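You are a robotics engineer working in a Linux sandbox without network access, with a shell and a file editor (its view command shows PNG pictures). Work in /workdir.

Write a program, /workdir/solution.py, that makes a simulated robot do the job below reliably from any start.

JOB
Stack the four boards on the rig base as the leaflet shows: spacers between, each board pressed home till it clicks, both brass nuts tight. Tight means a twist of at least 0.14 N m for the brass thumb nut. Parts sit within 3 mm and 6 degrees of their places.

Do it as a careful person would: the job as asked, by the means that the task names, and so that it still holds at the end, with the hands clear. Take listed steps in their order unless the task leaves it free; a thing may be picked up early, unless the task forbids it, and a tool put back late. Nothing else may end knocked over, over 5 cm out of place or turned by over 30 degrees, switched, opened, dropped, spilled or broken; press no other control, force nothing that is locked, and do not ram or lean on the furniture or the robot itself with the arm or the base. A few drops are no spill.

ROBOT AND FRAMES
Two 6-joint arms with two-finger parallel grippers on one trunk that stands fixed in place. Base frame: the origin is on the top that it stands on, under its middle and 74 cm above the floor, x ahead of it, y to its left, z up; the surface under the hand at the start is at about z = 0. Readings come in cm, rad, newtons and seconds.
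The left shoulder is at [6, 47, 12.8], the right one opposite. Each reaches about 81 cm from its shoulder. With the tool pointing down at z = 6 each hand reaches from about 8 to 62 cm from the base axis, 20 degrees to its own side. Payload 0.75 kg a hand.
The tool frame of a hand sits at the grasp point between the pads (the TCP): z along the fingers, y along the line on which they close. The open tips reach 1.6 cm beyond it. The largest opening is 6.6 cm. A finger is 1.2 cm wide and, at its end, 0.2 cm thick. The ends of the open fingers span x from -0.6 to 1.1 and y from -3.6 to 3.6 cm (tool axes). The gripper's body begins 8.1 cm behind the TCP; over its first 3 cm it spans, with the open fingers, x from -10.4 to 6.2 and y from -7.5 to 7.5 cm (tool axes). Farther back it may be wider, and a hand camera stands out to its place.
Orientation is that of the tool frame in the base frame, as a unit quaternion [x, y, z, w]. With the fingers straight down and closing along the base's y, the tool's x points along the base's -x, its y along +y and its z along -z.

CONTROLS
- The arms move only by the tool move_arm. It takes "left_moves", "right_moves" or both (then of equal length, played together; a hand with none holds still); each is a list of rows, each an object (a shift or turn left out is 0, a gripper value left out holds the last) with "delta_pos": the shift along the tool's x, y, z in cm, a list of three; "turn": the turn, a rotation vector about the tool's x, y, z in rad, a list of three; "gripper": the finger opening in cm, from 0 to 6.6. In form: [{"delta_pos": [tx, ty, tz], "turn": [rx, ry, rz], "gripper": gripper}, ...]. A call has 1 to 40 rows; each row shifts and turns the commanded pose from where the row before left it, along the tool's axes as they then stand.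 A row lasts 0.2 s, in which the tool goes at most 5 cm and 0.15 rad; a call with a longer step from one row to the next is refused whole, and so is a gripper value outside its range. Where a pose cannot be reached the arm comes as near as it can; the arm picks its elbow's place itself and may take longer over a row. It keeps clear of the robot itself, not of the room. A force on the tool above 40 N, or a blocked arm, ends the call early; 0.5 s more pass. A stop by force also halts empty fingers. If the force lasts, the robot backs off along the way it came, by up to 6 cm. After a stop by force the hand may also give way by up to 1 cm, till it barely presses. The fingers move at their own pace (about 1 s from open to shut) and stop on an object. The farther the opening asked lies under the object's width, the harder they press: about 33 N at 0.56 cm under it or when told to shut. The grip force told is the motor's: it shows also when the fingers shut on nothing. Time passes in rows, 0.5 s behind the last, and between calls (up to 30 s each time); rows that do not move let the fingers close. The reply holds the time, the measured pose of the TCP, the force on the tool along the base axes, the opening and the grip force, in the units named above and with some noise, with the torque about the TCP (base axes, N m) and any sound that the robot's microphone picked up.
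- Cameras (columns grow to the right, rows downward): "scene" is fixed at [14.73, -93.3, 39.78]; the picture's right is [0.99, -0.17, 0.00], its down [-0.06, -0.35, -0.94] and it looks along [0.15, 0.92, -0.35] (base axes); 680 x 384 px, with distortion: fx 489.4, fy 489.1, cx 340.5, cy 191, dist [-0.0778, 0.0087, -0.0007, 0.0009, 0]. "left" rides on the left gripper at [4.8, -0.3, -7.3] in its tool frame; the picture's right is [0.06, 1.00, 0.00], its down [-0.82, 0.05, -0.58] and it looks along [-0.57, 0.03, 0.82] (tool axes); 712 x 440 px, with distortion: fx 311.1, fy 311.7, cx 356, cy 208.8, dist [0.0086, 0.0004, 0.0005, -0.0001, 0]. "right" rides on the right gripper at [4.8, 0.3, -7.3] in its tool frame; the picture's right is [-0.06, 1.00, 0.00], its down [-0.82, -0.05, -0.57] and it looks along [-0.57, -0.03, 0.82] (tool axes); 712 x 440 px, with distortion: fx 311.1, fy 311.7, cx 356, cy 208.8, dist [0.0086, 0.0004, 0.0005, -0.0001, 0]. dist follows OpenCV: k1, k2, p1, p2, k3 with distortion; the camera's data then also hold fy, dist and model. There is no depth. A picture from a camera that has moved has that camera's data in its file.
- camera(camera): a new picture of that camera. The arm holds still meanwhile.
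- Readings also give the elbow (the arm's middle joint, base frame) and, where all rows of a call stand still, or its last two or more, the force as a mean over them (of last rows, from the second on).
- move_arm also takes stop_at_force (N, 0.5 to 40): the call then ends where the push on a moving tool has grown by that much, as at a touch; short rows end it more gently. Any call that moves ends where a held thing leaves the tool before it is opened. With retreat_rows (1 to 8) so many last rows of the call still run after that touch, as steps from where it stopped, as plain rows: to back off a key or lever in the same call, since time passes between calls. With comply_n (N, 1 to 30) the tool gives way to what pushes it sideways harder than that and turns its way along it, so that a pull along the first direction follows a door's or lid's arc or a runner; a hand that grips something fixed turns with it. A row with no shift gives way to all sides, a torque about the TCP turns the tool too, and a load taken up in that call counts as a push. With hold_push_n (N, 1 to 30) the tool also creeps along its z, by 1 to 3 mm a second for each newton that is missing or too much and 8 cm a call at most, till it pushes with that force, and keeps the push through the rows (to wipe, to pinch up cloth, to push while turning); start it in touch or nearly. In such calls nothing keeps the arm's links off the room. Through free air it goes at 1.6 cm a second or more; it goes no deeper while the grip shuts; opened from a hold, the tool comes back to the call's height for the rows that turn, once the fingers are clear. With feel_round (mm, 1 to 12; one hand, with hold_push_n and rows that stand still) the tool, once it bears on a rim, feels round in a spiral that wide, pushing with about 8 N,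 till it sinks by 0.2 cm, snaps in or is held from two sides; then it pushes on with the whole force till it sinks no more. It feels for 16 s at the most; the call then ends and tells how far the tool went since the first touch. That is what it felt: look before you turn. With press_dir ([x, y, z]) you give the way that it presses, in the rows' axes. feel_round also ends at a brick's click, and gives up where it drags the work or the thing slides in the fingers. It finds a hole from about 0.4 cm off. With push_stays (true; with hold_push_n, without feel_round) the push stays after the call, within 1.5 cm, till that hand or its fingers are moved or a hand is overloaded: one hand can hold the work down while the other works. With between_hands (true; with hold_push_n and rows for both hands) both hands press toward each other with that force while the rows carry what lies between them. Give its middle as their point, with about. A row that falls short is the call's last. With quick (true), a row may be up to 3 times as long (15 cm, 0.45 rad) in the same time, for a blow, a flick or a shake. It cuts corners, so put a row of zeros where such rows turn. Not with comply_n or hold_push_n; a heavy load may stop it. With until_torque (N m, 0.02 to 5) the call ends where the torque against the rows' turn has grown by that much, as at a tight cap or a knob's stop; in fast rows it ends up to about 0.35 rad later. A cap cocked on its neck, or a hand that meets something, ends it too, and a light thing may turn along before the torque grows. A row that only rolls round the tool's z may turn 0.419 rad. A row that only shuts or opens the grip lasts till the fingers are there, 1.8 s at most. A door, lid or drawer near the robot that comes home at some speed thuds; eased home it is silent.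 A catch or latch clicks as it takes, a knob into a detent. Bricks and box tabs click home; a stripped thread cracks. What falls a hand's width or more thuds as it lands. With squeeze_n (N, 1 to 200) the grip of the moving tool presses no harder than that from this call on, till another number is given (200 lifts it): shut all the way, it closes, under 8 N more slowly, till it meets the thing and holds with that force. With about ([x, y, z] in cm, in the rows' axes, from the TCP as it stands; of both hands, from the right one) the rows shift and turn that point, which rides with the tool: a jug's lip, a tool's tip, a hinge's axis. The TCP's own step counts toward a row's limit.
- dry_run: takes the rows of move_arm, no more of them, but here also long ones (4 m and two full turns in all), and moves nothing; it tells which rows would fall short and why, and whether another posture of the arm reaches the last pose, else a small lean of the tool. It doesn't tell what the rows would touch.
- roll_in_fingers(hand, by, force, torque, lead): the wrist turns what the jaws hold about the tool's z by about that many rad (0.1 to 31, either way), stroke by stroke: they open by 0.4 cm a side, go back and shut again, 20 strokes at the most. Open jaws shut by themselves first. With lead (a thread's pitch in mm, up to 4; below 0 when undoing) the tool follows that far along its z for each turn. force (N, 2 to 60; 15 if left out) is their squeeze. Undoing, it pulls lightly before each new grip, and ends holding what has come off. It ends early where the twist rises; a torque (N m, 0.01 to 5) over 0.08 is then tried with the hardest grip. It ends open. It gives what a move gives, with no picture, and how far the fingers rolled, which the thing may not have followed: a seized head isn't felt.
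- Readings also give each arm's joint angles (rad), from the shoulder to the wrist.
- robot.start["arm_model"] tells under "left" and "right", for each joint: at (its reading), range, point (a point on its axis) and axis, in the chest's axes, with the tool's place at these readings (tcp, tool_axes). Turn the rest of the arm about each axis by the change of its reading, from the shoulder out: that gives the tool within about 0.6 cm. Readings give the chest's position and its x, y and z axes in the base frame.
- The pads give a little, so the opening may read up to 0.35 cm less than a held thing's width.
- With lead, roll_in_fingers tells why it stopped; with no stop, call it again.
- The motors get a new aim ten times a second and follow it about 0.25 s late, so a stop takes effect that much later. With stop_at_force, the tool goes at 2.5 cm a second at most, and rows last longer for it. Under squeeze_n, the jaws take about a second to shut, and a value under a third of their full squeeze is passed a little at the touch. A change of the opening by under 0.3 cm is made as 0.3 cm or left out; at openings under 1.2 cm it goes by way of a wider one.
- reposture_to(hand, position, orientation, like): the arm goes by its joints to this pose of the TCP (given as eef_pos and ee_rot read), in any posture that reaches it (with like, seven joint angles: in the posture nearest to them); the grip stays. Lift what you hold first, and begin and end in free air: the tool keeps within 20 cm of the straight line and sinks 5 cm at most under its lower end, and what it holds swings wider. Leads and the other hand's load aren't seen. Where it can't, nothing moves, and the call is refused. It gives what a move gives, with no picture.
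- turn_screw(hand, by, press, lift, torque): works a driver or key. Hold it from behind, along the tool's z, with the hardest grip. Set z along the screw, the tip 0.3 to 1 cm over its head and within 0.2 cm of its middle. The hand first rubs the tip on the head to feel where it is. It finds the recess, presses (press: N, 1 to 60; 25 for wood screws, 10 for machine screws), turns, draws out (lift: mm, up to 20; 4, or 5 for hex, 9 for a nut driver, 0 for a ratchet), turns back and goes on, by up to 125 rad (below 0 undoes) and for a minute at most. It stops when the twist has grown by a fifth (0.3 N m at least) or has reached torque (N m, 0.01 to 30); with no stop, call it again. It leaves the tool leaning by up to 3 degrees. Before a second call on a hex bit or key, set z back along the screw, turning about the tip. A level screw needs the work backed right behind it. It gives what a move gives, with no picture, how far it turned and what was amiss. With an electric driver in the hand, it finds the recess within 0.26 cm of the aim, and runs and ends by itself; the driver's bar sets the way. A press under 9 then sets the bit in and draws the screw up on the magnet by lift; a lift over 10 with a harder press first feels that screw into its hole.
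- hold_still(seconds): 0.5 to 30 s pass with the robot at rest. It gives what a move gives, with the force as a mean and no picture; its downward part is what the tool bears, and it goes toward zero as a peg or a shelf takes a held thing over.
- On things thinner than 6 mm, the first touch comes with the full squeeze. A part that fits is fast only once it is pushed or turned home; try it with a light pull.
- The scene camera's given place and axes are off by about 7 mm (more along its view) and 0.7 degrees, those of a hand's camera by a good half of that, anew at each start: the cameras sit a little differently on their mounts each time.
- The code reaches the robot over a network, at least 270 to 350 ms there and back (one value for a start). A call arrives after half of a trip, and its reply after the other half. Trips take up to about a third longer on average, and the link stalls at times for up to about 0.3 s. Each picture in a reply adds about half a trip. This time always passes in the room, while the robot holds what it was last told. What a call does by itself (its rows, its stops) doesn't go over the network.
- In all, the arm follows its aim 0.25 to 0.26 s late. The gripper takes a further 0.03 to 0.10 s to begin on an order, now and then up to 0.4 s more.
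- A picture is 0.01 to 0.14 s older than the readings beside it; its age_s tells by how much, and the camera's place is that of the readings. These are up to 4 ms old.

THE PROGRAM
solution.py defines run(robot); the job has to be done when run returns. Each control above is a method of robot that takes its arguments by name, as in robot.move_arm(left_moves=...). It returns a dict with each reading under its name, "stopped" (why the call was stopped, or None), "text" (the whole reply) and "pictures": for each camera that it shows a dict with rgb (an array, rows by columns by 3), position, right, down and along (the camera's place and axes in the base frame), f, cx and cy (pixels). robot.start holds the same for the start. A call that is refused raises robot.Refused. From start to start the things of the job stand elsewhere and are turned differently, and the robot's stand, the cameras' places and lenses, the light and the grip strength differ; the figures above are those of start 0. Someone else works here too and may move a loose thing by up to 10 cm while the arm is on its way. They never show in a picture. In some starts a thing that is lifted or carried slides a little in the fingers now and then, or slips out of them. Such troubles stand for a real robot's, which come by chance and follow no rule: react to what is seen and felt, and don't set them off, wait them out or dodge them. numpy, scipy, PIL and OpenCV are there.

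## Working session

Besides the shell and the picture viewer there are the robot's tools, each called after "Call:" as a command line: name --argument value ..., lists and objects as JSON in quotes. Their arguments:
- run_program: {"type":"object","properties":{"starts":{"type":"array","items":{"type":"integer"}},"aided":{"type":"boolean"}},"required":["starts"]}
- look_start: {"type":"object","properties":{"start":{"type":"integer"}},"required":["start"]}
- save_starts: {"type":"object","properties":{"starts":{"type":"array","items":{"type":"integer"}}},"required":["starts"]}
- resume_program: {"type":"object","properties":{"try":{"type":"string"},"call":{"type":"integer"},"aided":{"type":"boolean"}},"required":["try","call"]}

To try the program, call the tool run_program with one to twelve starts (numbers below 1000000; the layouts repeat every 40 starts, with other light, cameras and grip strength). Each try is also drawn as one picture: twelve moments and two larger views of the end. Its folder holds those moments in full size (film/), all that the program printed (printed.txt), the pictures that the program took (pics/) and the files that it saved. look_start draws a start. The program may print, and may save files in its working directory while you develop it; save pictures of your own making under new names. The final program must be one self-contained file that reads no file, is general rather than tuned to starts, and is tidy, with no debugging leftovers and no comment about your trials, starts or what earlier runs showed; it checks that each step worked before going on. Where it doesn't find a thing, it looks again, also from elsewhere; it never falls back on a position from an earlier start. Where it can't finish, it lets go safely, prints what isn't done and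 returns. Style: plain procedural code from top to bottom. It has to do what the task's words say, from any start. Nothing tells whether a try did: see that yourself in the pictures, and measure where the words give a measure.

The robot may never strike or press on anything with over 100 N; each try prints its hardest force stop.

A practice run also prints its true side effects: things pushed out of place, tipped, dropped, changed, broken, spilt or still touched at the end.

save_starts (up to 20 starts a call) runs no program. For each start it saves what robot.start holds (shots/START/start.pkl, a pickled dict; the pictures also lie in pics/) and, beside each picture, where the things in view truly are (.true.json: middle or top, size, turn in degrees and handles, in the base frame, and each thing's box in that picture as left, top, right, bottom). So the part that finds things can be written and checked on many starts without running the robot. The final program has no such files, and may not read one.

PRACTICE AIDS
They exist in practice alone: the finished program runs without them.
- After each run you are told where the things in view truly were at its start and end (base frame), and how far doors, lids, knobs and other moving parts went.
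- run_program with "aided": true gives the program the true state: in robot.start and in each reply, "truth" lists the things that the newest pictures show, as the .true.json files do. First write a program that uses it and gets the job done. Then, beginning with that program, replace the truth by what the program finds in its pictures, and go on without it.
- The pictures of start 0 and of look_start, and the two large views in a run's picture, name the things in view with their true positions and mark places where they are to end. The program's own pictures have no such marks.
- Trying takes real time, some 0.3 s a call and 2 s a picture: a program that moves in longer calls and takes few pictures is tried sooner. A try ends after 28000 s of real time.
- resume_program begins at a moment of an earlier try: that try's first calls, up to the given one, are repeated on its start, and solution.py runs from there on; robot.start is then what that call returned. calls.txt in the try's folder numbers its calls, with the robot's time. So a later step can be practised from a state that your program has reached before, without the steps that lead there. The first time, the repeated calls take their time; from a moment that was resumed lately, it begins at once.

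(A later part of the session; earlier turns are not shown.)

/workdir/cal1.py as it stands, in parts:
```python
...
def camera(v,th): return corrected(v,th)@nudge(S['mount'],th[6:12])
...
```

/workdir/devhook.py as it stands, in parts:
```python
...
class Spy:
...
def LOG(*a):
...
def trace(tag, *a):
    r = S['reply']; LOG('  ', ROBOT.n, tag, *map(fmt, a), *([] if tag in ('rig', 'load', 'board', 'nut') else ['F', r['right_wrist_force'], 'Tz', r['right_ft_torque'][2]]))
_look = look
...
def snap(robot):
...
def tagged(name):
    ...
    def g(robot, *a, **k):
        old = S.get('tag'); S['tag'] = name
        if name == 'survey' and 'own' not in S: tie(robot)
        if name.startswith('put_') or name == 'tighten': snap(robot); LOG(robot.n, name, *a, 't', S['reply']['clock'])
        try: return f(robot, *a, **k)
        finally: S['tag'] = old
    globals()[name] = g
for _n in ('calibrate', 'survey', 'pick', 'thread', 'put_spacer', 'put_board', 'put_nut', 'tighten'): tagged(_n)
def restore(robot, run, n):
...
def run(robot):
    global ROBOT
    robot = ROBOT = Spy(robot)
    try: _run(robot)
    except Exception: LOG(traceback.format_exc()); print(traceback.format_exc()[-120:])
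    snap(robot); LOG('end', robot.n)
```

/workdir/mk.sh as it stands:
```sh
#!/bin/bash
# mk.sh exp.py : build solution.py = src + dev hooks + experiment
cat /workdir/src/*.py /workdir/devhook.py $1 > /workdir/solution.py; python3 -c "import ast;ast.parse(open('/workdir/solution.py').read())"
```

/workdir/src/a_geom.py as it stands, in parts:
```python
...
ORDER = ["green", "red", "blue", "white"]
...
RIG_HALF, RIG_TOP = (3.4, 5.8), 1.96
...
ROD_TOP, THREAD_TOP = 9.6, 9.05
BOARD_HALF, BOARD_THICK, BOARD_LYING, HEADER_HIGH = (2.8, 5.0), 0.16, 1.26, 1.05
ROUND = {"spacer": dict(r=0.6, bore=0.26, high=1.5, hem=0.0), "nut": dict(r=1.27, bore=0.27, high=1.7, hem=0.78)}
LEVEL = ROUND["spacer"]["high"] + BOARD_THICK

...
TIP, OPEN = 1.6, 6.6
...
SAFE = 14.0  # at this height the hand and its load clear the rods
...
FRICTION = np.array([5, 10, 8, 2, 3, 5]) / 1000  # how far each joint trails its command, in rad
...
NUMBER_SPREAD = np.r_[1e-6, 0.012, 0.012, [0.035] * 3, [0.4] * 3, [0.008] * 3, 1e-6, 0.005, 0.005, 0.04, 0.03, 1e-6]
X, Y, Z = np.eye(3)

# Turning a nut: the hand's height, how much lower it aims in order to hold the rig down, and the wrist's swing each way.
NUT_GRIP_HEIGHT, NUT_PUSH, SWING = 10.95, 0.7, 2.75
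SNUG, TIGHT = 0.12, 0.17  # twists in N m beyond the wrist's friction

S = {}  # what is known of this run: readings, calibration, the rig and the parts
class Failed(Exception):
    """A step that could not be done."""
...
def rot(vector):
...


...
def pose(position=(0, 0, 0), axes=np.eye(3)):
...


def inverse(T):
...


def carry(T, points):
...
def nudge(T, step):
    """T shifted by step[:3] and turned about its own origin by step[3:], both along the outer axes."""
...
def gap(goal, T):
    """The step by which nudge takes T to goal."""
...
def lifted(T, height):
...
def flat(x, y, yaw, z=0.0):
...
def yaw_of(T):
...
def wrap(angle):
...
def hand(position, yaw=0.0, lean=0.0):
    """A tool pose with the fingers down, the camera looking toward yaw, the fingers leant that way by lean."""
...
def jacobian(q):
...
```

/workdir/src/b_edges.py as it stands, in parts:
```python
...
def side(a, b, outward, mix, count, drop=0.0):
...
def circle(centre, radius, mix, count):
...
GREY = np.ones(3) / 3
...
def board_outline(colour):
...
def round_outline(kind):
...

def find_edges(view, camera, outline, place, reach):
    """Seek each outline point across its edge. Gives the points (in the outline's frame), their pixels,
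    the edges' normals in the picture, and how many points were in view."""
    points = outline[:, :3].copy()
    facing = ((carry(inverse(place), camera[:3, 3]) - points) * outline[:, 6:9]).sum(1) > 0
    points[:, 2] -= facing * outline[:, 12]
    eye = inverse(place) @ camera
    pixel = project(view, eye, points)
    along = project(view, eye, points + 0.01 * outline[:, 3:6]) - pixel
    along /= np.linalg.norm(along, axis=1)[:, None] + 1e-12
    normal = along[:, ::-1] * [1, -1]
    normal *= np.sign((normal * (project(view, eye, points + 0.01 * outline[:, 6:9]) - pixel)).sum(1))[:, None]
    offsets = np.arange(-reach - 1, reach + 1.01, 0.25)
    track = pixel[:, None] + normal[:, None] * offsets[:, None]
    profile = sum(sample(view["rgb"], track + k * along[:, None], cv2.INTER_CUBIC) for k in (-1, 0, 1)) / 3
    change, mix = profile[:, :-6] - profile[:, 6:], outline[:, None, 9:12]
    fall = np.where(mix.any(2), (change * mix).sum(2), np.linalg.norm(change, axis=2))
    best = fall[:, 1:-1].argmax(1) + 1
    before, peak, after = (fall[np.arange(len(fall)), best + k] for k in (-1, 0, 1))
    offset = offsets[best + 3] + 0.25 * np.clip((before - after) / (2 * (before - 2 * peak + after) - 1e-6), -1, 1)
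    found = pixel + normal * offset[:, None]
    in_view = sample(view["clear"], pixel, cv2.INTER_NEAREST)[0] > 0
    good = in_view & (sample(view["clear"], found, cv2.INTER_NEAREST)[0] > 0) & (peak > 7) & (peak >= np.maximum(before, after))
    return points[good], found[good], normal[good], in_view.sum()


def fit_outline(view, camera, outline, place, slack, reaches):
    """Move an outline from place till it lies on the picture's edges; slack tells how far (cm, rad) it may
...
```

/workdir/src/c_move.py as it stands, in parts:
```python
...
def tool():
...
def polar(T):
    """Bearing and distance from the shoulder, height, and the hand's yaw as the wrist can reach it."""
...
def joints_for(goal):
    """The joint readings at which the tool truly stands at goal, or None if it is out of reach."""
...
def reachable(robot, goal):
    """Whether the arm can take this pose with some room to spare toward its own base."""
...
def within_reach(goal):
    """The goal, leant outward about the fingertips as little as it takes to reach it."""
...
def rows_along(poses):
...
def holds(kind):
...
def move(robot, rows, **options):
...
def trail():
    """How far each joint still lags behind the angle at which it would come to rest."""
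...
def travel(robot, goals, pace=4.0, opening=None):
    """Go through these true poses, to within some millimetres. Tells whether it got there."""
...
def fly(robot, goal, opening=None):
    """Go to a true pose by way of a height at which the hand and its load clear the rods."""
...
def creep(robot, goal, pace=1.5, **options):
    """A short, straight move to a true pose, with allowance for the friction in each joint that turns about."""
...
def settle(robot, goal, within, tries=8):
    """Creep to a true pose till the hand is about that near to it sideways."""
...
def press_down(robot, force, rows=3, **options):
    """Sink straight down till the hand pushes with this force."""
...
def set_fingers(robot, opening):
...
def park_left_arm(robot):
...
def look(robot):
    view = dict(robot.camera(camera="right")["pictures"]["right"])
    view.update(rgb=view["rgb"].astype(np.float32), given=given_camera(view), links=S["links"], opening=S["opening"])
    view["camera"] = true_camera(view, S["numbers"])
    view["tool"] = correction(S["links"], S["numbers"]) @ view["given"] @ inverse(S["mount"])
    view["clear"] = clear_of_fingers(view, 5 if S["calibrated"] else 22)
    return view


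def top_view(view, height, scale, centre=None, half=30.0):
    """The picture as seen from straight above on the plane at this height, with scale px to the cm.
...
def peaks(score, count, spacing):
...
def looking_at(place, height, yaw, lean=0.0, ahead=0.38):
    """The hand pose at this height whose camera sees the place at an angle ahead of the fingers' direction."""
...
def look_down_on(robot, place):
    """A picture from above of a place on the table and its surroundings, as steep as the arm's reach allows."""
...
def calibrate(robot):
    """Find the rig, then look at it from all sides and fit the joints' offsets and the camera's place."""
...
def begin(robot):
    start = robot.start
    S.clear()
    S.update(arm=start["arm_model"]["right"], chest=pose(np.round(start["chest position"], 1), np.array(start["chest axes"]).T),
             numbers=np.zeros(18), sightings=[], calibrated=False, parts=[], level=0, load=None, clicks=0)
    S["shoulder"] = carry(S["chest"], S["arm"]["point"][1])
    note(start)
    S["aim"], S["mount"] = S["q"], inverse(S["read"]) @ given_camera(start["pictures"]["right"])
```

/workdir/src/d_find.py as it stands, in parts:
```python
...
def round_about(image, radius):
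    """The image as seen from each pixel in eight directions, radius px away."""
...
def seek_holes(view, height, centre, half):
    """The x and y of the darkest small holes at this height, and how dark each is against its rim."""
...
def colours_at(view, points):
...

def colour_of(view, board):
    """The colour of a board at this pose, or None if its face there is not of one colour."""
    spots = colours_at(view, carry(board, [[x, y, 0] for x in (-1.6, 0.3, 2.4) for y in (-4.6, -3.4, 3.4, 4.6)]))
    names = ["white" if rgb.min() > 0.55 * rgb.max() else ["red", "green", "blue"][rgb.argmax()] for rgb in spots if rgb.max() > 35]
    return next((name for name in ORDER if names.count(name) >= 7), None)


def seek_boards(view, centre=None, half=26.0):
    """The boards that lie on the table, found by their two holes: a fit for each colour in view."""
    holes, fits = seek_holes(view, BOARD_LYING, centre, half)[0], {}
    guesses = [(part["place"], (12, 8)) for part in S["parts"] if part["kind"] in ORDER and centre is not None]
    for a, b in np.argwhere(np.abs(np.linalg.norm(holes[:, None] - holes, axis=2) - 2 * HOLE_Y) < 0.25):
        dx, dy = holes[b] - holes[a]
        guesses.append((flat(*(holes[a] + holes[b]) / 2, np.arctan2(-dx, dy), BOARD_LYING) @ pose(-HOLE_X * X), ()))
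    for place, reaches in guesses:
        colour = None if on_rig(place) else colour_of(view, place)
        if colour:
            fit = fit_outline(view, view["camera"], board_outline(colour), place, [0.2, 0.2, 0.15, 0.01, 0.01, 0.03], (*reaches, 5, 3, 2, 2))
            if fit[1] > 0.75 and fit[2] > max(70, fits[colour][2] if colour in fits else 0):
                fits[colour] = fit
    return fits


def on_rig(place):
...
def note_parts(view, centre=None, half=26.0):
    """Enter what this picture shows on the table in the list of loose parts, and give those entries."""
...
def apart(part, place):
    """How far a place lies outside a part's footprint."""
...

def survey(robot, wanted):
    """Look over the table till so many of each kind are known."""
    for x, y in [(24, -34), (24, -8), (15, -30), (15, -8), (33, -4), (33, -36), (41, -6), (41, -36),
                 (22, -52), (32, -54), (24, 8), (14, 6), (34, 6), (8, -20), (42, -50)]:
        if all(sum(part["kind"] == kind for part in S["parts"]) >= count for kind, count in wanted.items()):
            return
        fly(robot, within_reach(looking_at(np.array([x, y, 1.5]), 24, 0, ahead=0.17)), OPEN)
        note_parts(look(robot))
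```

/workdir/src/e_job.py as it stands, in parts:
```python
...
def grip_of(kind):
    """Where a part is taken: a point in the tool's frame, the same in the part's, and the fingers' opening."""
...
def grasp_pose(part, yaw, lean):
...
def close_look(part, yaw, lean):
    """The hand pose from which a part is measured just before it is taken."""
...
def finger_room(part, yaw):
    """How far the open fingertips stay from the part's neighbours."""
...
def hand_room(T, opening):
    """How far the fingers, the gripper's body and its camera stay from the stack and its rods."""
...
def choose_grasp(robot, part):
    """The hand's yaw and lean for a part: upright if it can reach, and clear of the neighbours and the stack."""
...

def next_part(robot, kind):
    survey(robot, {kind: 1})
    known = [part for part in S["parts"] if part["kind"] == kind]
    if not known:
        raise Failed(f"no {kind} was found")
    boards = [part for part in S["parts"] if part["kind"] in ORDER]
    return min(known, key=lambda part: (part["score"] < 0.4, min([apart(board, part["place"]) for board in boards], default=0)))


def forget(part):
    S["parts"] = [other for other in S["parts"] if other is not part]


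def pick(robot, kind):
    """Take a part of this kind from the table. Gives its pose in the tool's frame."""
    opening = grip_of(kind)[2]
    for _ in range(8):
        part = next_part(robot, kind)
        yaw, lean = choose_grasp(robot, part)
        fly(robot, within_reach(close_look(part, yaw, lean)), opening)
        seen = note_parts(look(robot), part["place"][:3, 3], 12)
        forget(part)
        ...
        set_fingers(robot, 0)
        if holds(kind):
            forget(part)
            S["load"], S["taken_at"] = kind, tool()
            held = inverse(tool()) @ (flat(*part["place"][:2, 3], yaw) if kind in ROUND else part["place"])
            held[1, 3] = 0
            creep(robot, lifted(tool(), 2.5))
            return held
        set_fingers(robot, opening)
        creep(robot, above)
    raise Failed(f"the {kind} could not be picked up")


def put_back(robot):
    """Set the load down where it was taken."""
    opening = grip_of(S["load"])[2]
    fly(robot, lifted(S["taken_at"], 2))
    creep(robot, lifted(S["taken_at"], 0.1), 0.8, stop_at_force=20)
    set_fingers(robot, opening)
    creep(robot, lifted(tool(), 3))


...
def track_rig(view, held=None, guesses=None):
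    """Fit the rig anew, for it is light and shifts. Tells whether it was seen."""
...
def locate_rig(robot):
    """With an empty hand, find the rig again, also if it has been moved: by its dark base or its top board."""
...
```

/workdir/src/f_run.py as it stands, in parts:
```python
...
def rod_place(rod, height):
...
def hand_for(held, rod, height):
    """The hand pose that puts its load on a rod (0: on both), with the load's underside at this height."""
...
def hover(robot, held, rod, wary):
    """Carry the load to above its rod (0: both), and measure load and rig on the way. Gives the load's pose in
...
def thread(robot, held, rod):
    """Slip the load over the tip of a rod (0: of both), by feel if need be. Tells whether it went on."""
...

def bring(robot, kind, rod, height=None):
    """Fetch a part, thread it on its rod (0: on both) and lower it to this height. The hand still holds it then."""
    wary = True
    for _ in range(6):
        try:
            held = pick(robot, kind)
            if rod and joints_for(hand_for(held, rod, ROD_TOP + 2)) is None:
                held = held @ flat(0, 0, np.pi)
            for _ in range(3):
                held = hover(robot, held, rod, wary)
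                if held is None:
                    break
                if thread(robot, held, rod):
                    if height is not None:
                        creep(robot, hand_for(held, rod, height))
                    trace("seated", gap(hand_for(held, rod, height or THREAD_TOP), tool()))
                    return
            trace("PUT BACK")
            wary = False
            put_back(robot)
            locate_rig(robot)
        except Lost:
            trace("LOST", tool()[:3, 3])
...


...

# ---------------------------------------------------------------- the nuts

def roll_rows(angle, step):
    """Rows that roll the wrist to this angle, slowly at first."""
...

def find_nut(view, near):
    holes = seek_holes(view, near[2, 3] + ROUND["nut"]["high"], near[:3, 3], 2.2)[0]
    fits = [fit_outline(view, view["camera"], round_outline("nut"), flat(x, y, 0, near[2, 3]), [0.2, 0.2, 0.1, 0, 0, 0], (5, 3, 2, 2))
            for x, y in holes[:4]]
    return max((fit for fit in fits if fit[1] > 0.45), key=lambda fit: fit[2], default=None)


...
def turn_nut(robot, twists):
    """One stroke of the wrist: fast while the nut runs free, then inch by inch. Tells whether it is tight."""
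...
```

```bash
cd /workdir && python3 - <<'E'
def sub(f,a,b):
    s=open(f).read(); assert s.count(a)==1,(f,a,s.count(a)); open(f,'w').write(s.replace(a,b))
def between(f,a,b,new):
    s=open(f).read(); i=s.index(a); j=s.index(b,i) if b else len(s); open(f,'w').write(s[:i]+new+s[j:])
sub('src/a_geom.py','''ROUND = {"spacer": dict(r=0.6, bore=0.26, high=1.5, hem=0.0), "nut": dict(r=1.27, bore=0.27, high=1.7, hem=0.78)}
''','''# Radius, bore, height, the height of the widest part's lower edge, and the tilts at which a fallen one can rest.
ROUND = {"spacer": dict(r=0.6, bore=0.26, high=1.5, hem=0.0, tilts=[np.pi / 2]),
         "nut": dict(r=1.27, bore=0.27, high=1.7, hem=0.78, tilts=[0.91, np.pi / 2])}
''')
sub('src/a_geom.py','SWING = 10.95, 0.7, 2.75','SWING = 10.95, 0.7, 2.85')
sub('src/a_geom.py','SNUG, TIGHT = 0.12, 0.17','SNUG, TIGHT = 0.09, 0.17')
sub('src/a_geom.py','''X, Y, Z = np.eye(3)
''','''X, Y, Z = np.eye(3)
# Places on the table at which the camera is aimed when it seeks things.
TABLE = [np.array([x, y, 0.0]) for x, y in [(24, -34), (24, -8), (17, -28), (15, -8), (33, -4), (33, -36), (41, -6), (41, -36),
                                            (20, -44), (32, -54), (24, 8), (14, 6), (36, 6), (10, -22), (44, -50), (20, -56)]]
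''')
sub('src/c_move.py','parts=[], level=0','parts=[], missed=[], level=0')
sub('src/b_edges.py','''def find_edges(''','''def fallen_outline(kind, eye):
    """The contour and the bore of a spacer or of a nut's head, about its middle, as a camera at eye sees them."""
    size = ROUND[kind]
    half, edges = (size["high"] - size["hem"]) / 2, []
    for s in (-1, 1):
        rim, flank = circle(s * half * Z, size["r"], np.zeros(3), 24), s * np.cross(Z, eye) / np.hypot(*eye[:2])
        edges.append(rim[(rim[:, 6:8] @ eye[:2] > size["r"]) != (s * eye[2] > half)])
        edges.append(side(size["r"] * flank - 0.7 * half * Z, size["r"] * flank + 0.7 * half * Z, flank, np.zeros(3), 7))
        if s * eye[2] > 0.4 * np.linalg.norm(eye) and (s > 0 or kind == "spacer"):
            edges.append(circle(s * half * Z, size["bore"], -GREY, 10))
    return np.vstack(edges)


def find_edges(''')
between('src/d_find.py','def colour_of(','def seek_boards(','''def colour_names(view, points):
    return ["white" if rgb.min() > 0.55 * rgb.max() else ["red", "green", "blue"][rgb.argmax()]
            for rgb in colours_at(view, points) if rgb.max() > 35 and np.ptp(rgb) + rgb.max() > 75]


def colour_of(view, board):
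    """The colour of a board at this pose, or None if its face there is not of one colour."""
    names = colour_names(view, carry(board, [[x, y, 0] for x in (-1.6, 0.3, 2.4) for y in (-4.6, -3.4, 3.4, 4.6)]))
    return next((name for name in ORDER if names.count(name) >= 7), None)


''')
between('src/d_find.py','def survey(',None,'''def seek_fallen(view, kind, centre, half):
    """A spacer or nut that lies on its side or askew: the pose of its middle, or None."""
    size, scale, fits = ROUND[kind], 6, []
    image, valid, corner = top_view(view, size["r"], scale, centre, half)
    image = cv2.GaussianBlur(np.log(image + 12), (0, 0), 0.35 * size["r"] * scale)
    contrast = image - round_about(image, (size["r"] + 0.75) * scale)
    contrast = contrast[..., 2] if kind == "spacer" else np.linalg.norm(contrast, axis=3) * (image[..., 0] - image[..., 2] > 0.6)
    score = np.sort(contrast, 0)[1] * cv2.erode(valid.astype(np.uint8), np.ones((2 * scale + 1,) * 2)) - 0.05
    spots = [flat(*(corner + top / scale), 0) for top in peaks(score, 30, 2 * scale + 1)]
    for spot in [spot for spot in spots if not on_rig(spot) and all(apart(part, spot) > 0.4 for part in S["parts"])][:4]:
        for tilt in size["tilts"]:
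            height = 0.93 * size["r"] * np.sin(tilt) + (size["high"] - size["hem"]) / 2 * np.cos(tilt)
            for heading in np.arange(0, np.pi if kind == "spacer" else 2 * np.pi, np.pi / 8):
                place = spot @ flat(0, 0, heading, height) @ pose(axes=rot(tilt * Y))
                outline = fallen_outline(kind, carry(inverse(place), view["camera"][:3, 3]))
                fits.append(fit_outline(view, view["camera"], outline, place, [0.3, 0.3, 0, 0, 0, 0.2], (6, 4, 3, 2)))
    best = max(fits, key=lambda fit: fit[1], default=None)
    trace("fallen", best and best[1], best and best[0][:3, 3], best and best[0][:3, 2])
    return best[0] if best and best[1] > 0.55 else None


def known(kind):
    return [part for part in S["parts"] if part["kind"] == kind]


def survey(robot):
    """Look over the table till all the parts are known."""
    for place in TABLE:
        if len(known("spacer")) >= 2 * len(ORDER) and len(known("nut")) >= 2 and all(map(known, ORDER)):
            return
        note_parts(look_down_on(robot, place))
''')
between('src/e_job.py','def next_part(','def forget(','''def stand_up(robot, kind, place):
    """Take a fallen spacer or nut with the hand leant one way, and set it down with the hand leant the other way."""
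    opening = grip_of(kind)[2] + 0.3
    fly(robot, within_reach(looking_at(place[:3, 3], 8, polar(place)[0], 0, 0.25)), opening)
    place = seek_fallen(look(robot), kind, place[:3, 3], 4)
    if place is None:
        return
    heading, swing = np.arctan2(place[1, 2], place[0, 2]), min(np.arccos(place[2, 2]) / 2, 0.6)
    grip, middle = pose([-0.42, 0, -1.2 if kind == "spacer" else -0.8]), (ROUND[kind]["high"] + ROUND[kind]["hem"]) / 2
    ways = [(heading, -swing), (heading + np.pi, swing)] + [(heading, swing), (heading + np.pi, -swing)] * (kind == "spacer")
    ways = [(hand(place[:3, 3], yaw, lean) @ grip, hand([*place[:2, 3], middle + 0.2], yaw, -lean) @ grip) for yaw, lean in ways]
    for grasp, upright in sorted(ways, key=lambda way: abs(polar(way[0])[3] - polar(way[0])[0])):
        if all(hand_room(T, opening) > 0.5 and reachable(robot, T) and reachable(robot, lifted(T, 3)) for T in (grasp, upright)):
            travel(robot, [lifted(grasp, 3)])
            if grasp_at(robot, grasp, kind):
                travel(robot, [lifted(grasp, 2.5), lifted(upright, 2.5)], 2.0)
                settle(robot, lifted(upright, 0.8), 0.3, 3)
                settle(robot, upright, 0.3, 2)
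            set_fingers(robot, opening)
            creep(robot, lifted(tool(), 3))
            return


def next_part(robot, kind):
    """The part of this kind to take next. If none is known, seek it: first where parts went missing."""
    for place in S["missed"][::-1] + TABLE:
        for _ in range(4):
            if known(kind):
                boards = [part for part in S["parts"] if part["kind"] in ORDER]
                return min(known(kind), key=lambda part: (part["score"] < 0.4, min([apart(board, part["place"]) for board in boards], default=0)))
            view = look_down_on(robot, place)
            note_parts(view)
            fallen = seek_fallen(view, kind, place, 14) if kind in ROUND and not known(kind) else None
            if fallen is not None:
                stand_up(robot, kind, fallen)
            elif not known(kind):
                break
    raise Failed(f"no {kind} was found")


''')
between('src/e_job.py','def pick(','def put_back(','''def grasp_at(robot, grasp, kind):
    """From just above, come down to this pose and shut the fingers. Tells whether they hold a part of this kind."""
    above = lifted(grasp, 1.6 if kind in ROUND else 2.2)
    travel(robot, [lifted(above, 0.3)])
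    settle(robot, above, 0.1)
    creep(robot, grasp, 0.8, stop_at_force=25)
    settle(robot, grasp, 0.15, 1)
    set_fingers(robot, 0)
    return holds(kind)


def pick(robot, kind):
    """Take a part of this kind from the table. Gives its pose in the tool's frame."""
    opening = grip_of(kind)[2]
    for _ in range(8):
        part = next_part(robot, kind)
        yaw, lean = choose_grasp(robot, part)
        fly(robot, within_reach(close_look(part, yaw, lean)), opening)
        seen = note_parts(look(robot), part["place"][:3, 3], 12)
        forget(part)
        near = [other for other in seen if other["kind"] == kind and apart(other, part["place"]) < 0]
        if not near:
            S["missed"].append(part["place"][:3, 3])
            note_parts(look_down_on(robot, part["place"][:3, 3]))
            continue
        part = near[0]
        if finger_room(part, yaw) < 0.3 and finger_room(part, yaw) < finger_room(part, choose_grasp(robot, part)[0]) - 0.2:
            continue
        if kind in ORDER:
            yaw = min(yaw_of(part["place"]) + np.array([1, -1]) * np.pi / 2, key=lambda other: abs(wrap(other - yaw)))
        if grasp_at(robot, grasp_pose(part, yaw, lean), kind):
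            forget(part)
            S["load"], S["taken_at"] = kind, tool()
            held = inverse(tool()) @ (flat(*part["place"][:2, 3], yaw) if kind in ROUND else part["place"])
            held[1, 3] = 0
            creep(robot, lifted(tool(), 2.5))
            return held
        set_fingers(robot, opening)
        creep(robot, lifted(tool(), 2.5))
    raise Failed(f"the {kind} could not be picked up")


''')
sub('src/e_job.py','''    set_fingers(robot, opening)
    creep(robot, lifted(tool(), 3))


# ---''','''    set_fingers(robot, opening)
    S["missed"].append(tool()[:3, 3] * [1, 1, 0])
    creep(robot, lifted(tool(), 3))
    note_parts(look_down_on(robot, S["missed"][-1]))


# ---''')
between('src/f_run.py','def bring(','# ---------------------------------------------------------------- the nuts','''def deliver(robot, kind, rod, wary):
    """Fetch a part, thread it on its rod (0: on both), lower it and let go; or else put it back and tell False."""
    held = pick(robot, kind)
    if rod and joints_for(hand_for(held, rod, ROD_TOP + 2)) is None:
        held = held @ flat(0, 0, np.pi)
    for _ in range(3):
        held = hover(robot, held, rod, wary)
        if held is None:
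            break
        if thread(robot, held, rod):
            if kind != "nut":
                creep(robot, hand_for(held, rod, seat_of(kind) + (0.1 if rod else 0.4)))
            trace("seated", gap(hand_for(held, rod, seat_of(kind)), tool()))
            return True
    trace("PUT BACK")
    put_back(robot)
    locate_rig(robot)
    return False


def seat_of(kind):
    """The height at which the underside of the next part of this kind comes to rest."""
    return THREAD_TOP if kind == "nut" else RIG_TOP + S["level"] * LEVEL + (kind in ORDER) * ROUND["spacer"]["high"]


def find_nut(view, near):
    holes = seek_holes(view, near[2, 3] + ROUND["nut"]["high"], near[:3, 3], 2.2)[0]
    fits = [fit_outline(view, view["camera"], round_outline("nut"), flat(x, y, 0, near[2, 3]), [0.2, 0.2, 0.1, 0, 0, 0], (5, 3, 2, 2))
            for x, y in [near[:2, 3], *holes[:4]]]
    return max((fit for fit in fits if fit[1] > 0.45), key=lambda fit: fit[2], default=None)


def is_in_place(robot, kind, rod):
    """Whether a part of this kind is seen on its rod (0: on both), from one side or another."""
    yaw = polar(tool())[3]
    for yaw in (yaw, wrap(yaw + 0.7), wrap(yaw - 0.7)):
        place = rod_place(rod, seat_of(kind)) if rod else lifted(S["rig"], seat_of(kind) + BOARD_THICK + 0.15)
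        fly(robot, within_reach(looking_at(place[:3, 3] + Z, SAFE, yaw, 0, 0.28)))
        view = look(robot)
        if kind == "spacer":
            track_rig(view)
            face = circle(rod_place(rod, seat_of(kind) + ROUND[kind]["high"])[:3, 3], 0.43, GREY, 12)[:, :3]
            trace("spacer", colour_names(view, face).count("white"))
            seen = colour_names(view, face).count("white") >= 7
        elif kind == "nut":
            seen = find_nut(view, place) is not None
        else:
            fit = fit_outline(view, view["camera"], board_outline(kind), place, [0.3, 0.3, 0.3, 0.03, 0.03, 0.05], (10, 7, 5, 3, 2, 2))
            trace("board", fit[1], fit[2], gap(fit[0], place))
            seen = fit[1] > 0.6 and fit[2] > 25
        if seen:
            return True
    return False


def put_on(robot, kind, rod):
    """Get a part of this kind onto its rod (0: onto both), and see that it is there."""
    wary = True
    for _ in range(6):
        try:
            if not deliver(robot, kind, rod, wary):
                wary = False
                continue
        except Lost:
            trace("LOST", tool()[:3, 3])
            S["missed"].append(tool()[:3, 3] * [1, 1, 0])
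        over_rig = on_rig(tool())
        set_fingers(robot, min(grip_of(kind)[2], ROUND[kind]["r"] * 2 + 1) if rod else OPEN)
        creep(robot, lifted(tool(), max(ROD_TOP + 2.5 - tool()[2, 3], 2) if over_rig else 2), 2.5)
        if over_rig and is_in_place(robot, kind, rod):
            return
        note_parts(look_down_on(robot, tool()[:3, 3] * [1, 1, 0]))
    raise Failed(f"the {kind} did not go onto its rod")


def press_home(robot, colour):
    """Press the top board down with the shut fingers till it clicks."""
    top, yaw = RIG_TOP + S["level"] * LEVEL, polar(tool())[3]
    set_fingers(robot, 0)
    for force, x in [(18, 0), (28, 0), (28, 1.0), (28, -1.0)]:
        if S["clicks"]:
            return
        spot = hand(carry(S["rig"], [x, 0, top + 0.9]), yaw) @ pose([-0.4, 0, -TIP])
        creep(robot, lifted(spot, 1), 2.5)
        settle(robot, spot, 0.15, 2)
        press_down(robot, force, 10)
        trace("pressed", force, x, S["clicks"], gap(lifted(spot, -0.9), tool()))
        creep(robot, lifted(tool(), 4))
    if not S["clicks"]:
        raise Failed(f"the {colour} board did not click")


''')
between('src/f_run.py','def find_nut(view, near):\n    holes = seek_holes(view, near[2, 3] + ROUND["nut"]["high"], near[:3, 3], 2.2)[0]\n    fits = [fit_outline(view, view["camera"], round_outline("nut"), flat(x, y, 0, near[2, 3]), [0.2, 0.2, 0.1, 0, 0, 0], (5, 3, 2, 2))\n            for x, y in holes[:4]]',None,'''def turn_nut(robot, twists, doubt):
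    """One stroke of the wrist. It goes inch by inch till so many steps in a row (doubt) have shown the nut to run
    free, then fast till the twist rises, then inch by inch again. Gives "free", "snug" or "tight"."""
    push, free, firm, state = NUT_PUSH, 0, 0, "snug" if doubt > 2 else "free"
    while S["q"][5] < SWING + 0.1 and holds("nut"):
        reply = move(robot, [{"delta_pos": [0, 0, push], "turn": [0, 0, 0.04]}] + [{}] * 3)
        twists.append(reply["right_ft_torque"][2])
        twist, push = twists[-1] - np.median(twists[:10]), 0
        trace("inch", S["q"][5], twist)
        free = free + 1 if twist < SNUG else 0
        firm += int(twist > TIGHT) + 3 * int(twist > 2 * TIGHT)
        if firm >= 5:
            return "tight"
        if firm:
            state, doubt = "snug", doubt and 12
        if not doubt and free == 4:  # the fingers have slid off the nut's flats
            break
        if doubt and free >= doubt:
            if not move(robot, roll_rows(SWING, 0.16), until_torque=SNUG)["stopped"]:
                return "free"
            push, free, doubt, state = NUT_PUSH / 2, 0, 0, "snug"
    return state


def tighten(robot, rod):
    """Screw the nut down stroke by stroke, centring the hand on it anew for each."""
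    nut, twists, state = rod_place(rod, THREAD_TOP - 0.2), [], "free"
    set_fingers(robot, 3.6)
    for _ in range(20):
        if tool()[2, 3] < NUT_GRIP_HEIGHT + 1.5 and np.hypot(*(tool()[:2, 3] - nut[:2, 3])) > 0.45:
            creep(robot, lifted(tool(), 2))
        move(robot, roll_rows(-SWING, 0.4))
        S["aim"][5] = S["q"][5] - FRICTION[5]
        if tool()[2, 3] > NUT_GRIP_HEIGHT + 1:
            settle(robot, hand([*nut[:2, 3], NUT_GRIP_HEIGHT + 2], polar(tool())[3]) @ pose(-0.1 * X), 0.15, 4)
        fit = find_nut(look(robot), nut)
        if fit:
            nut[:2, 3] = fit[0][:2, 3]
        trace("nut", fit and fit[1], fit and fit[0][:3, 3], carry(inverse(tool()), nut[:3, 3]))
        settle(robot, hand([*nut[:2, 3], NUT_GRIP_HEIGHT], polar(tool())[3]) @ pose(-0.1 * X), 0.15, 4)
        move(robot, [dict(rows_along([S["read"], nudge(S["read"], -jacobian(S["q"]) @ trail())])[0], gripper=0)] + [{}] * 4)
        trace("grip", S["opening"], carry(inverse(tool()), nut[:3, 3]))
        gripped = holds("nut")
        if gripped:
            state = turn_nut(robot, twists, 12 if state == "snug" else 2)
        trace("rolled", state, S["q"][5], S["opening"], carry(inverse(tool()), nut[:3, 3]))
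        move(robot, [{"delta_pos": [0, 0, -NUT_PUSH * gripped]}, {"gripper": 3.6}])
        S["aim"] = S["q"].copy()
        if state == "tight" or not gripped:
            creep(robot, lifted(tool(), 3))
        if state == "tight":
            return
    raise Failed("a nut did not get tight")


def build(robot):
    park_left_arm(robot)
    for view in calibrate(robot):
        note_parts(view)
    survey(robot)
    for colour in ORDER:
        for rod in (-1, 1):
            put_on(robot, "spacer", rod)
        S["clicks"] = 0
        put_on(robot, colour, 0)
        S["level"] += 1
        press_home(robot, colour)
    for rod in (-1, 1):
        put_on(robot, "nut", rod)
        tighten(robot, rod)
    fly(robot, hand([26, -36, 25]), OPEN)


def run(robot):
    begin(robot)
    build(robot)
''')
sub('devhook.py',"('calibrate', 'survey', 'pick', 'thread', 'put_spacer', 'put_board', 'put_nut', 'tighten')","('calibrate', 'survey', 'pick', 'hover', 'put_on', 'is_in_place', 'stand_up', 'next_part', 'locate_rig', 'tighten')")
sub('devhook.py',"name.startswith('put_') or","name in ('put_on', 'stand_up') or")
sub('devhook.py',"LOG(robot.n, name, *a, 't'","LOG(robot.n, name, *[x for x in a if not isinstance(x, np.ndarray)], 't'")
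sub('devhook.py',"('rig', 'load', 'board', 'nut')","('rig', 'load', 'board', 'nut', 'spacer', 'fallen')")
sub('devhook.py',"LOG(traceback.format_exc())","LOG(' | '.join(traceback.format_exc().split('\\n')[-8:]))")
E
grep -n "^def " src/f_run.py; ./mk.sh exp/none.py; python3 -m pyflakes solution.py 2>&1 | head; grep -h " nut " runs/018*/trace.txt | grep -c None
```

```text
5:def rod_place(rod, height):
9:def hand_for(held, rod, height):
15:def depth_of(held):
20:def hover(robot, held, rod, wary):
38:def thread(robot, held, rod):
58:def deliver(robot, kind, rod, wary):
78:def seat_of(kind):
83:def find_nut(view, near):
90:def is_in_place(robot, kind, rod):
113:def put_on(robot, kind, rod):
133:def press_home(robot, colour):
152:def roll_rows(angle, step):
159:def turn_nut(robot, twists, doubt):
183:def tighten(robot, rod):
214:def build(robot):
232:def run(robot):
python3.13: No module named pyflakes
1
```

```bash
cd /workdir && python3 - <<'E'
def sub(f,a,b):
    s=open(f).read(); assert s.count(a)==1,(f,a,s.count(a)); open(f,'w').write(s.replace(a,b))
sub('src/c_move.py','''    view = dict(robot.camera(camera="right")["pictures"]["right"])
''','''    reply = robot.camera(camera="right")
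    S["clicks"] += "snap" in reply.get("heard", "")
    view = dict(reply["pictures"]["right"])
''')
E
cat > exp/e11.py <<'E'

def run(robot):
    global ROBOT, next_part
    robot = ROBOT = Spy(robot)
    real_next = next_part
    def tilted(tag):
        LOG(robot.n, tag, [(t['name'][:5], t['centre'], t['yaw'], t['tilt']) for t in robot.truth if t.get('tilt', 0) > 8 and ('spacer' in t['name'] or 'brass' in t['name'])])
    try:
        begin(robot); park_left_arm(robot)
        for view in calibrate(robot): note_parts(view)
        survey(robot)
        LOG('known', [len(known(k)) for k in ['spacer', 'nut'] + ORDER])
        next_part = lambda robot, kind: min(known(kind), key=lambda p: polar(p['place'])[1]) if known(kind) else real_next(robot, kind)
        put_on(robot, 'spacer', 1)
        def roomy(p): return min(apart(o, p['place']) for o in S['parts'] + [dict(kind='rig', place=S['rig'])] if o is not p) * (22 < polar(p['place'])[1] < 48)
        next_part = lambda robot, kind: max(known(kind), key=roomy)
        for kind, yaw, lean, up in [('spacer', 0.5, 0.8, 1.5), ('nut', -0.8, 0.75, 1.5), ('spacer', -1.2, 0.85, 2.5), ('nut', 1.0, 0.9, 3.0)]:
            pick(robot, kind)
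            at = tool()[:3, 3] * [1, 1, 0]
            g = hand(at + (2 + up) * Z, polar(tool())[0] + yaw, lean)
            if joints_for(g) is None: g = hand(at + (2 + up) * Z, polar(tool())[0], lean)
            travel(robot, [lifted(tool(), 3), lifted(g, 3), g])
            set_fingers(robot, 4)
            creep(robot, lifted(tool(), 3))
            for k in range(3):
                S['tag'] = 'fallen_' + kind
                view = look_down_on(robot, at); note_parts(view); tilted('dropped ' + kind)
                fallen = seek_fallen(view, kind, at, 14)
                if fallen is None: break
                stand_up(robot, kind, fallen)
    except Exception: LOG(traceback.format_exc()[-600:])
    snap(robot); LOG('end', robot.n)
E
./mk.sh exp/e11.py
```

```text
(no output)
```

Call:
run_program --starts '[2,18,30,11,32,21]' --aided true

```text
start 2: the program ran to its end; ended at 332 s after 176 calls; force stops 0; side effects: none; picture: runs/020_start2/film.png
truly, at the start (base frame, cm): nylon spacer middle [24.0, -14.7, 0.8], turned -81.0 degrees; nylon spacer middle [28.7, -31.6, 0.8], turned -103.0 degrees; nylon spacer middle [25.3, -11.4, 0.8], turned -74.0 degrees; nylon spacer middle [20.9, -33.0, 0.8], turned -113.0 degrees; nylon spacer middle [37.9, -10.4, 0.8], turned -63.0 degrees; nylon spacer middle [16.4, -27.5, 0.8], turned -91.0 degrees; nylon spacer middle [18.1, -11.4, 0.8], turned -66.0 degrees; nylon spacer middle [17.5, -42.5, 0.8], turned 17.0 degrees; green rig board middle [46.6, -40.4, 1.1], turned -90.0 degrees; red rig board middle [33.5, -2.8, 1.1], turned -94.0 degrees; blue rig board middle [37.1, -37.3, 1.1], turned -59.0 degrees; white rig board middle [45.0, -6.4, 1.1], turned 110.0 degrees; brass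 thumb nut middle [20.9, -19.1, 0.9], turned 61.0 degrees; brass thumb nut middle [22.5, -24.2, 0.9], turned -100.0 degrees; red tray middle [28.3, 11.4, 1.3], turned -90.0 degrees; thumb nut middle [28.0, 21.8, 11.4], turned -90.0 degrees
truly, at the end (base frame, cm): nylon spacer middle [24.0, -14.7, 0.8], turned -81.0 degrees; nylon spacer middle [28.7, -31.6, 0.8], turned -103.0 degrees; nylon spacer middle [25.3, -11.4, 0.8], turned -74.0 degrees; nylon spacer middle [20.9, -33.0, 0.8], turned -113.0 degrees; nylon spacer middle [37.9, -10.4, 0.8], turned -63.0 degrees; nylon spacer middle [16.4, -27.5, 0.8], turned -91.0 degrees; nylon spacer middle [14.9, -11.6, 0.8], turned 127.0 degrees; nylon spacer middle [34.9, -17.8, 2.6], turned 0.0 degrees; green rig board middle [46.6, -40.4, 1.1], turned -90.0 degrees; red rig board middle [33.5, -2.8, 1.1], turned -94.0 degrees; blue rig board middle [37.1, -37.3, 1.1], turned -59.0 degrees; white rig board middle [45.0, -6.4, 1.1], turned 110.0 degrees; brass thumb nut middle [21.1, -18.2, 0.9], turned 120.0 degrees; brass thumb nut middle [22.4, -23.5, 1.2], turned -93.0 degrees; thumb nut middle [28.0, 36.2, 11.4], turned -90.0 degrees; cage lid middle [28.0, 29.0, 11.5], turned -90.0 degrees

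start 18: the program ran to its end; ended at 419 s after 294 calls; force stops 0; side effects: none; picture: runs/020_start18/film.png
truly, at the start (base frame, cm): nylon spacer middle [20.7, -22.0, 0.8], turned -64.0 degrees; nylon spacer middle [19.9, -34.2, 0.8], turned -122.0 degrees; nylon spacer middle [14.9, -20.8, 0.8], turned 165.0 degrees; nylon spacer middle [20.6, -38.1, 0.8], turned -58.0 degrees; nylon spacer middle [17.0, -8.0, 0.8], turned -21.0 degrees; nylon spacer middle [16.0, -39.5, 0.8], turned -78.0 degrees; nylon spacer middle [16.2, -12.7, 0.8], turned -111.0 degrees; nylon spacer middle [34.7, -53.4, 0.8], turned -51.0 degrees; green rig board middle [37.7, -42.1, 1.1], turned -77.0 degrees; red rig board middle [28.2, -7.8, 1.1], turned -76.0 degrees; blue rig board middle [28.3, -41.5, 1.1], turned -99.0 degrees; white rig board middle [38.8, -10.8, 1.1], turned -92.0 degrees; brass thumb nut middle [16.8, -27.7, 0.9], turned -100.0 degrees; brass thumb nut middle [20.9, -29.4, 0.9], turned -90.0 degrees; thumb nut middle [23.0, 31.2, 11.4], turned -90.0 degrees; card stand middle [22.0, 39.0, 2.2], turned -90.0 degrees
truly, at the end (base frame, cm): nylon spacer middle [20.7, -22.0, 0.8], turned -64.0 degrees; nylon spacer middle [19.9, -34.2, 0.8], turned -122.0 degrees; nylon spacer middle [14.9, -20.8, 0.8], turned 165.0 degrees; nylon spacer middle [20.6, -38.1, 0.8], turned -58.0 degrees; nylon spacer middle [17.0, -8.0, 0.8], turned -21.0 degrees; nylon spacer middle [29.9, -22.8, 2.6], turned -115.0 degrees; nylon spacer middle [16.2, -12.7, 0.8], turned -111.0 degrees; green rig board middle [37.7, -42.1, 1.1], turned -77.0 degrees; red rig board middle [28.2, -7.8, 1.1], turned -76.0 degrees; blue rig board middle [28.3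, -41.5, 1.1], turned -99.0 degrees; white rig board middle [38.8, -10.8, 1.1], turned -92.0 degrees; brass thumb nut middle [16.8, -25.6, 1.0], turned -71.0 degrees; brass thumb nut middle [22.0, -29.0, 1.0], turned -95.0 degrees; rig base middle [30.5, -27.0, 4.8], turned -90.0 degrees; thumb nut middle [23.0, 31.2, 11.4], turned -90.0 degrees; card stand middle [22.0, 39.0, 2.2], turned -90.0 degrees

start 30: the program ran to its end; ended at 401 s after 205 calls; force stops 0; side effects: none; picture: runs/020_start30/film.png
truly, at the start (base frame, cm): nylon spacer middle [13.8, -17.8, 0.8], turned -70.0 degrees; nylon spacer middle [22.4, -30.0, 0.8], turned -54.0 degrees; nylon spacer middle [18.3, -11.1, 0.8], turned -88.0 degrees; nylon spacer middle [18.4, -6.5, 0.8], turned -44.0 degrees; nylon spacer middle [12.4, -6.2, 0.8], turned -74.0 degrees; nylon spacer middle [13.6, -36.1, 0.8], turned -85.0 degrees; green rig board middle [38.0, -37.7, 1.1], turned -72.0 degrees; red rig board middle [27.1, -7.5, 1.1], turned -91.0 degrees; blue rig board middle [28.4, -42.4, 1.1], turned -81.0 degrees; white rig board middle [37.6, -7.1, 1.1], turned -66.0 degrees; brass thumb nut middle [18.4, -18.0, 0.9], turned -75.0 degrees; brass thumb nut middle [16.4, -24.9, 0.9], turned -102.0 degrees; red tray middle [23.3, 11.4, 1.3], turned -90.0 degrees; thumb nut middle [23.0, 21.8, 11.4], turned -90.0 degrees; serial card middle [23.0, 24.8, 6.6], turned -90.0 degrees; rig base middle [30.5, -22.0, 4.8], turned -90.0 degrees
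truly, at the end (base frame, cm): nylon spacer middle [13.8, -17.8, 0.8], turned -70.0 degrees; nylon spacer middle [22.4, -30.0, 0.8], turned -54.0 degrees; nylon spacer middle [14.6, -13.2, 0.8], turned -87.0 degrees; nylon spacer middle [18.4, -6.5, 0.8], turned -44.0 degrees; nylon spacer middle [29.9, -17.8, 2.6], turned -135.0 degrees; nylon spacer middle [14.2, -5.3, 0.6], turned -127.0 degrees; nylon spacer middle [13.6, -36.1, 0.8], turned -85.0 degrees; green rig board middle [38.0, -37.7, 1.1], turned -72.0 degrees; red rig board middle [27.1, -7.5, 1.1], turned -91.0 degrees; blue rig board middle [28.4, -42.4, 1.1], turned -81.0 degrees; white rig board middle [37.6, -7.1, 1.1], turned -66.0 degrees; brass thumb nut middle [17.2, -17.1, 1.0], turned 26.0 degrees; brass thumb nut middle [16.7, -24.9, 1.2], turned -155.0 degrees; thumb nut middle [23.0, 36.2, 11.4], turned -90.0 degrees; cage lid middle [23.0, 29.0, 11.5], turned -90.0 degrees; program card middle [23.0, 27.6, 6.6], turned -90.0 degrees

start 11: the program ran to its end; ended at 327 s after 169 calls; force stops 0; side effects: none; picture: runs/020_start11/film.png
truly, at the start (base frame, cm): nylon spacer middle [28.0, -19.0, 0.8], turned -87.0 degrees; nylon spacer middle [25.6, -28.1, 0.8], turned -90.0 degrees; nylon spacer middle [17.4, -16.7, 0.8], turned -29.0 degrees; nylon spacer middle [17.8, -26.4, 0.8], turned -124.0 degrees; nylon spacer middle [30.2, -12.7, 0.8], turned -43.0 degrees; nylon spacer middle [20.9, -29.8, 0.8], turned -98.0 degrees; nylon spacer middle [25.4, -9.5, 0.8], turned -58.0 degrees; nylon spacer middle [19.5, -44.3, 0.8], turned -28.0 degrees; green rig board middle [44.6, -38.1, 1.1], turned -45.0 degrees; red rig board middle [35.8, -2.5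, 1.1], turned -110.0 degrees; blue rig board middle [32.5, -42.7, 1.1], turned -73.0 degrees; white rig board middle [45.4, -8.9, 1.1], turned -100.0 degrees; brass thumb nut middle [22.7, -17.8, 0.9], turned -74.0 degrees; brass thumb nut middle [22.3, -24.7, 0.9], turned -98.0 degrees; thumb nut middle [28.0, 36.2, 11.4], turned -90.0 degrees; cage lid middle [28.0, 29.0, 11.5], turned -90.0 degrees
truly, at the end (base frame, cm): nylon spacer middle [28.0, -19.0, 0.8], turned -87.0 degrees; nylon spacer middle [25.6, -28.1, 0.8], turned -90.0 degrees; nylon spacer middle [17.4, -16.7, 0.8], turned -29.0 degrees; nylon spacer middle [17.8, -26.4, 0.8], turned -124.0 degrees; nylon spacer middle [30.2, -12.7, 0.8], turned -43.0 degrees; nylon spacer middle [20.9, -29.8, 0.8], turned -98.0 degrees; nylon spacer middle [24.4, -7.7, 0.8], turned 132.0 degrees; nylon spacer middle [34.9, -17.8, 2.6], turned -41.0 degrees; green rig board middle [44.6, -38.1, 1.1], turned -45.0 degrees; red rig board middle [35.8, -2.5, 1.1], turned -110.0 degrees; blue rig board middle [32.5, -42.7, 1.1], turned -73.0 degrees; white rig board middle [45.4, -8.9, 1.1], turned -100.0 degrees; brass thumb nut middle [22.6, -16.2, 1.0], turned -58.0 degrees; brass thumb nut middle [22.3, -24.7, 0.9], turned -98.0 degrees; rig base middle [35.5, -22.0, 4.8], turned -90.0 degrees; cage lid middle [28.0, 29.0, 11.5], turned -90.0 degrees

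start 32: the program ran to its end; ended at 517 s after 330 calls; force stops 0; side effects: none; picture: runs/020_start32/film.png
truly, at the start (base frame, cm): nylon spacer middle [23.7, -7.3, 0.8], turned -120.0 degrees; nylon spacer middle [19.7, -15.5, 0.8], turned -75.0 degrees; nylon spacer middle [11.5, -15.8, 0.8], turned 136.0 degrees; nylon spacer middle [19.6, -26.4, 0.8], turned -114.0 degrees; nylon spacer middle [15.1, -2.3, 0.8], turned -59.0 degrees; nylon spacer middle [9.1, -31.5, 0.8], turned 154.0 degrees; nylon spacer middle [13.7, 0.8, 0.8], turned -120.0 degrees; nylon spacer middle [16.8, -40.6, 0.8], turned -79.0 degrees; green rig board middle [41.2, -36.1, 1.1], turned -122.0 degrees; red rig board middle [27.6, 2.0, 1.1], turned -86.0 degrees; blue rig board middle [30.3, -38.1, 1.1], turned -91.0 degrees; white rig board middle [40.9, 1.3, 1.1], turned -69.0 degrees; brass thumb nut middle [15.7, -16.8, 0.9], turned 162.0 degrees; brass thumb nut middle [17.1, -10.8, 0.9], turned -83.0 degrees; rig base middle [30.5, -17.0, 4.8], turned -90.0 degrees; red tray middle [23.3, 16.4, 1.3], turned -90.0 degrees
truly, at the end (base frame, cm): nylon spacer middle [23.7, -7.3, 0.8], turned -120.0 degrees; nylon spacer middle [18.1, -15.8, 0.6], turned -75.0 degrees; nylon spacer middle [11.5, -15.8, 0.8], turned 136.0 degrees; nylon spacer middle [15.1, -2.3, 0.8], turned -59.0 degrees; nylon spacer middle [9.1, -31.5, 0.8], turned 154.0 degrees; nylon spacer middle [13.7, 0.8, 0.8], turned -120.0 degrees; nylon spacer middle [29.9, -12.8, 2.6], turned -108.0 degrees; green rig board middle [41.2, -36.1, 1.1], turned -122.0 degrees; red rig board middle [27.6, 2.0, 1.1], turned -86.0 degrees; white rig board middle [40.9, 1.3, 1.1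], turned -69.0 degrees; brass thumb nut middle [15.5, -16.0, 0.9], turned -141.0 degrees; brass thumb nut middle [16.8, -10.2, 1.2], turned -66.0 degrees; cage lid middle [23.0, 34.0, 11.5], turned -90.0 degrees; rig base middle [30.5, -17.0, 4.8], turned -90.0 degrees; thumb nut middle [23.0, 26.8, 11.4], turned -90.0 degrees; card cage middle [23.0, 34.0, 5.8], turned -90.0 degrees

start 21: the program ran to its end; ended at 356 s after 183 calls; force stops 0; side effects: none; picture: runs/020_start21/film.png
truly, at the start (base frame, cm): nylon spacer middle [28.8, -31.7, 0.8], turned 175.0 degrees; nylon spacer middle [28.9, -10.0, 0.8], turned -107.0 degrees; nylon spacer middle [26.4, -26.2, 0.8], turned -58.0 degrees; nylon spacer middle [16.9, -17.2, 0.8], turned -92.0 degrees; nylon spacer middle [26.0, -1.3, 0.8], turned -97.0 degrees; nylon spacer middle [20.1, -35.8, 0.8], turned -53.0 degrees; green rig board middle [41.1, -37.1, 1.1], turned -86.0 degrees; red rig board middle [35.5, -4.6, 1.1], turned -101.0 degrees; blue rig board middle [32.2, -41.9, 1.1], turned -100.0 degrees; white rig board middle [44.4, -8.2, 1.1], turned -84.0 degrees; brass thumb nut middle [27.3, -20.1, 0.9], turned -78.0 degrees; brass thumb nut middle [22.8, -21.5, 0.9], turned -104.0 degrees; thumb nut middle [28.0, 36.2, 11.4], turned -90.0 degrees; processor card middle [28.0, 33.2, 6.6], turned -90.0 degrees; cage lid middle [28.0, 29.0, 11.5], turned -90.0 degrees; new card middle [28.0, 30.4, 6.6], turned -90.0 degrees
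truly, at the end (base frame, cm): nylon spacer middle [14.2, -21.2, 0.8], turned 31.0 degrees; nylon spacer middle [28.8, -31.7, 0.8], turned 175.0 degrees; nylon spacer middle [28.9, -10.0, 0.8], turned -107.0 degrees; nylon spacer middle [26.4, -26.2, 0.8], turned -58.0 degrees; nylon spacer middle [15.4, -10.9, 0.6], turned 9.0 degrees; nylon spacer middle [26.0, -1.3, 0.8], turned -97.0 degrees; nylon spacer middle [34.9, -17.8, 2.6], turned -90.0 degrees; green rig board middle [41.1, -37.1, 1.1], turned -86.0 degrees; red rig board middle [35.5, -4.6, 1.1], turned -101.0 degrees; blue rig board middle [32.2, -41.9, 1.1], turned -100.0 degrees; white rig board middle [44.4, -8.2, 1.1], turned -84.0 degrees; brass thumb nut middle [27.3, -20.1, 0.9], turned -78.0 degrees; brass thumb nut middle [20.4, -17.2, 0.9], turned 15.0 degrees; thumb nut middle [28.0, 36.2, 11.4], turned -90.0 degrees; processor card middle [28.0, 33.2, 6.6], turned -90.0 degrees; cage lid middle [28.0, 29.0, 11.5], turned -90.0 degrees
```

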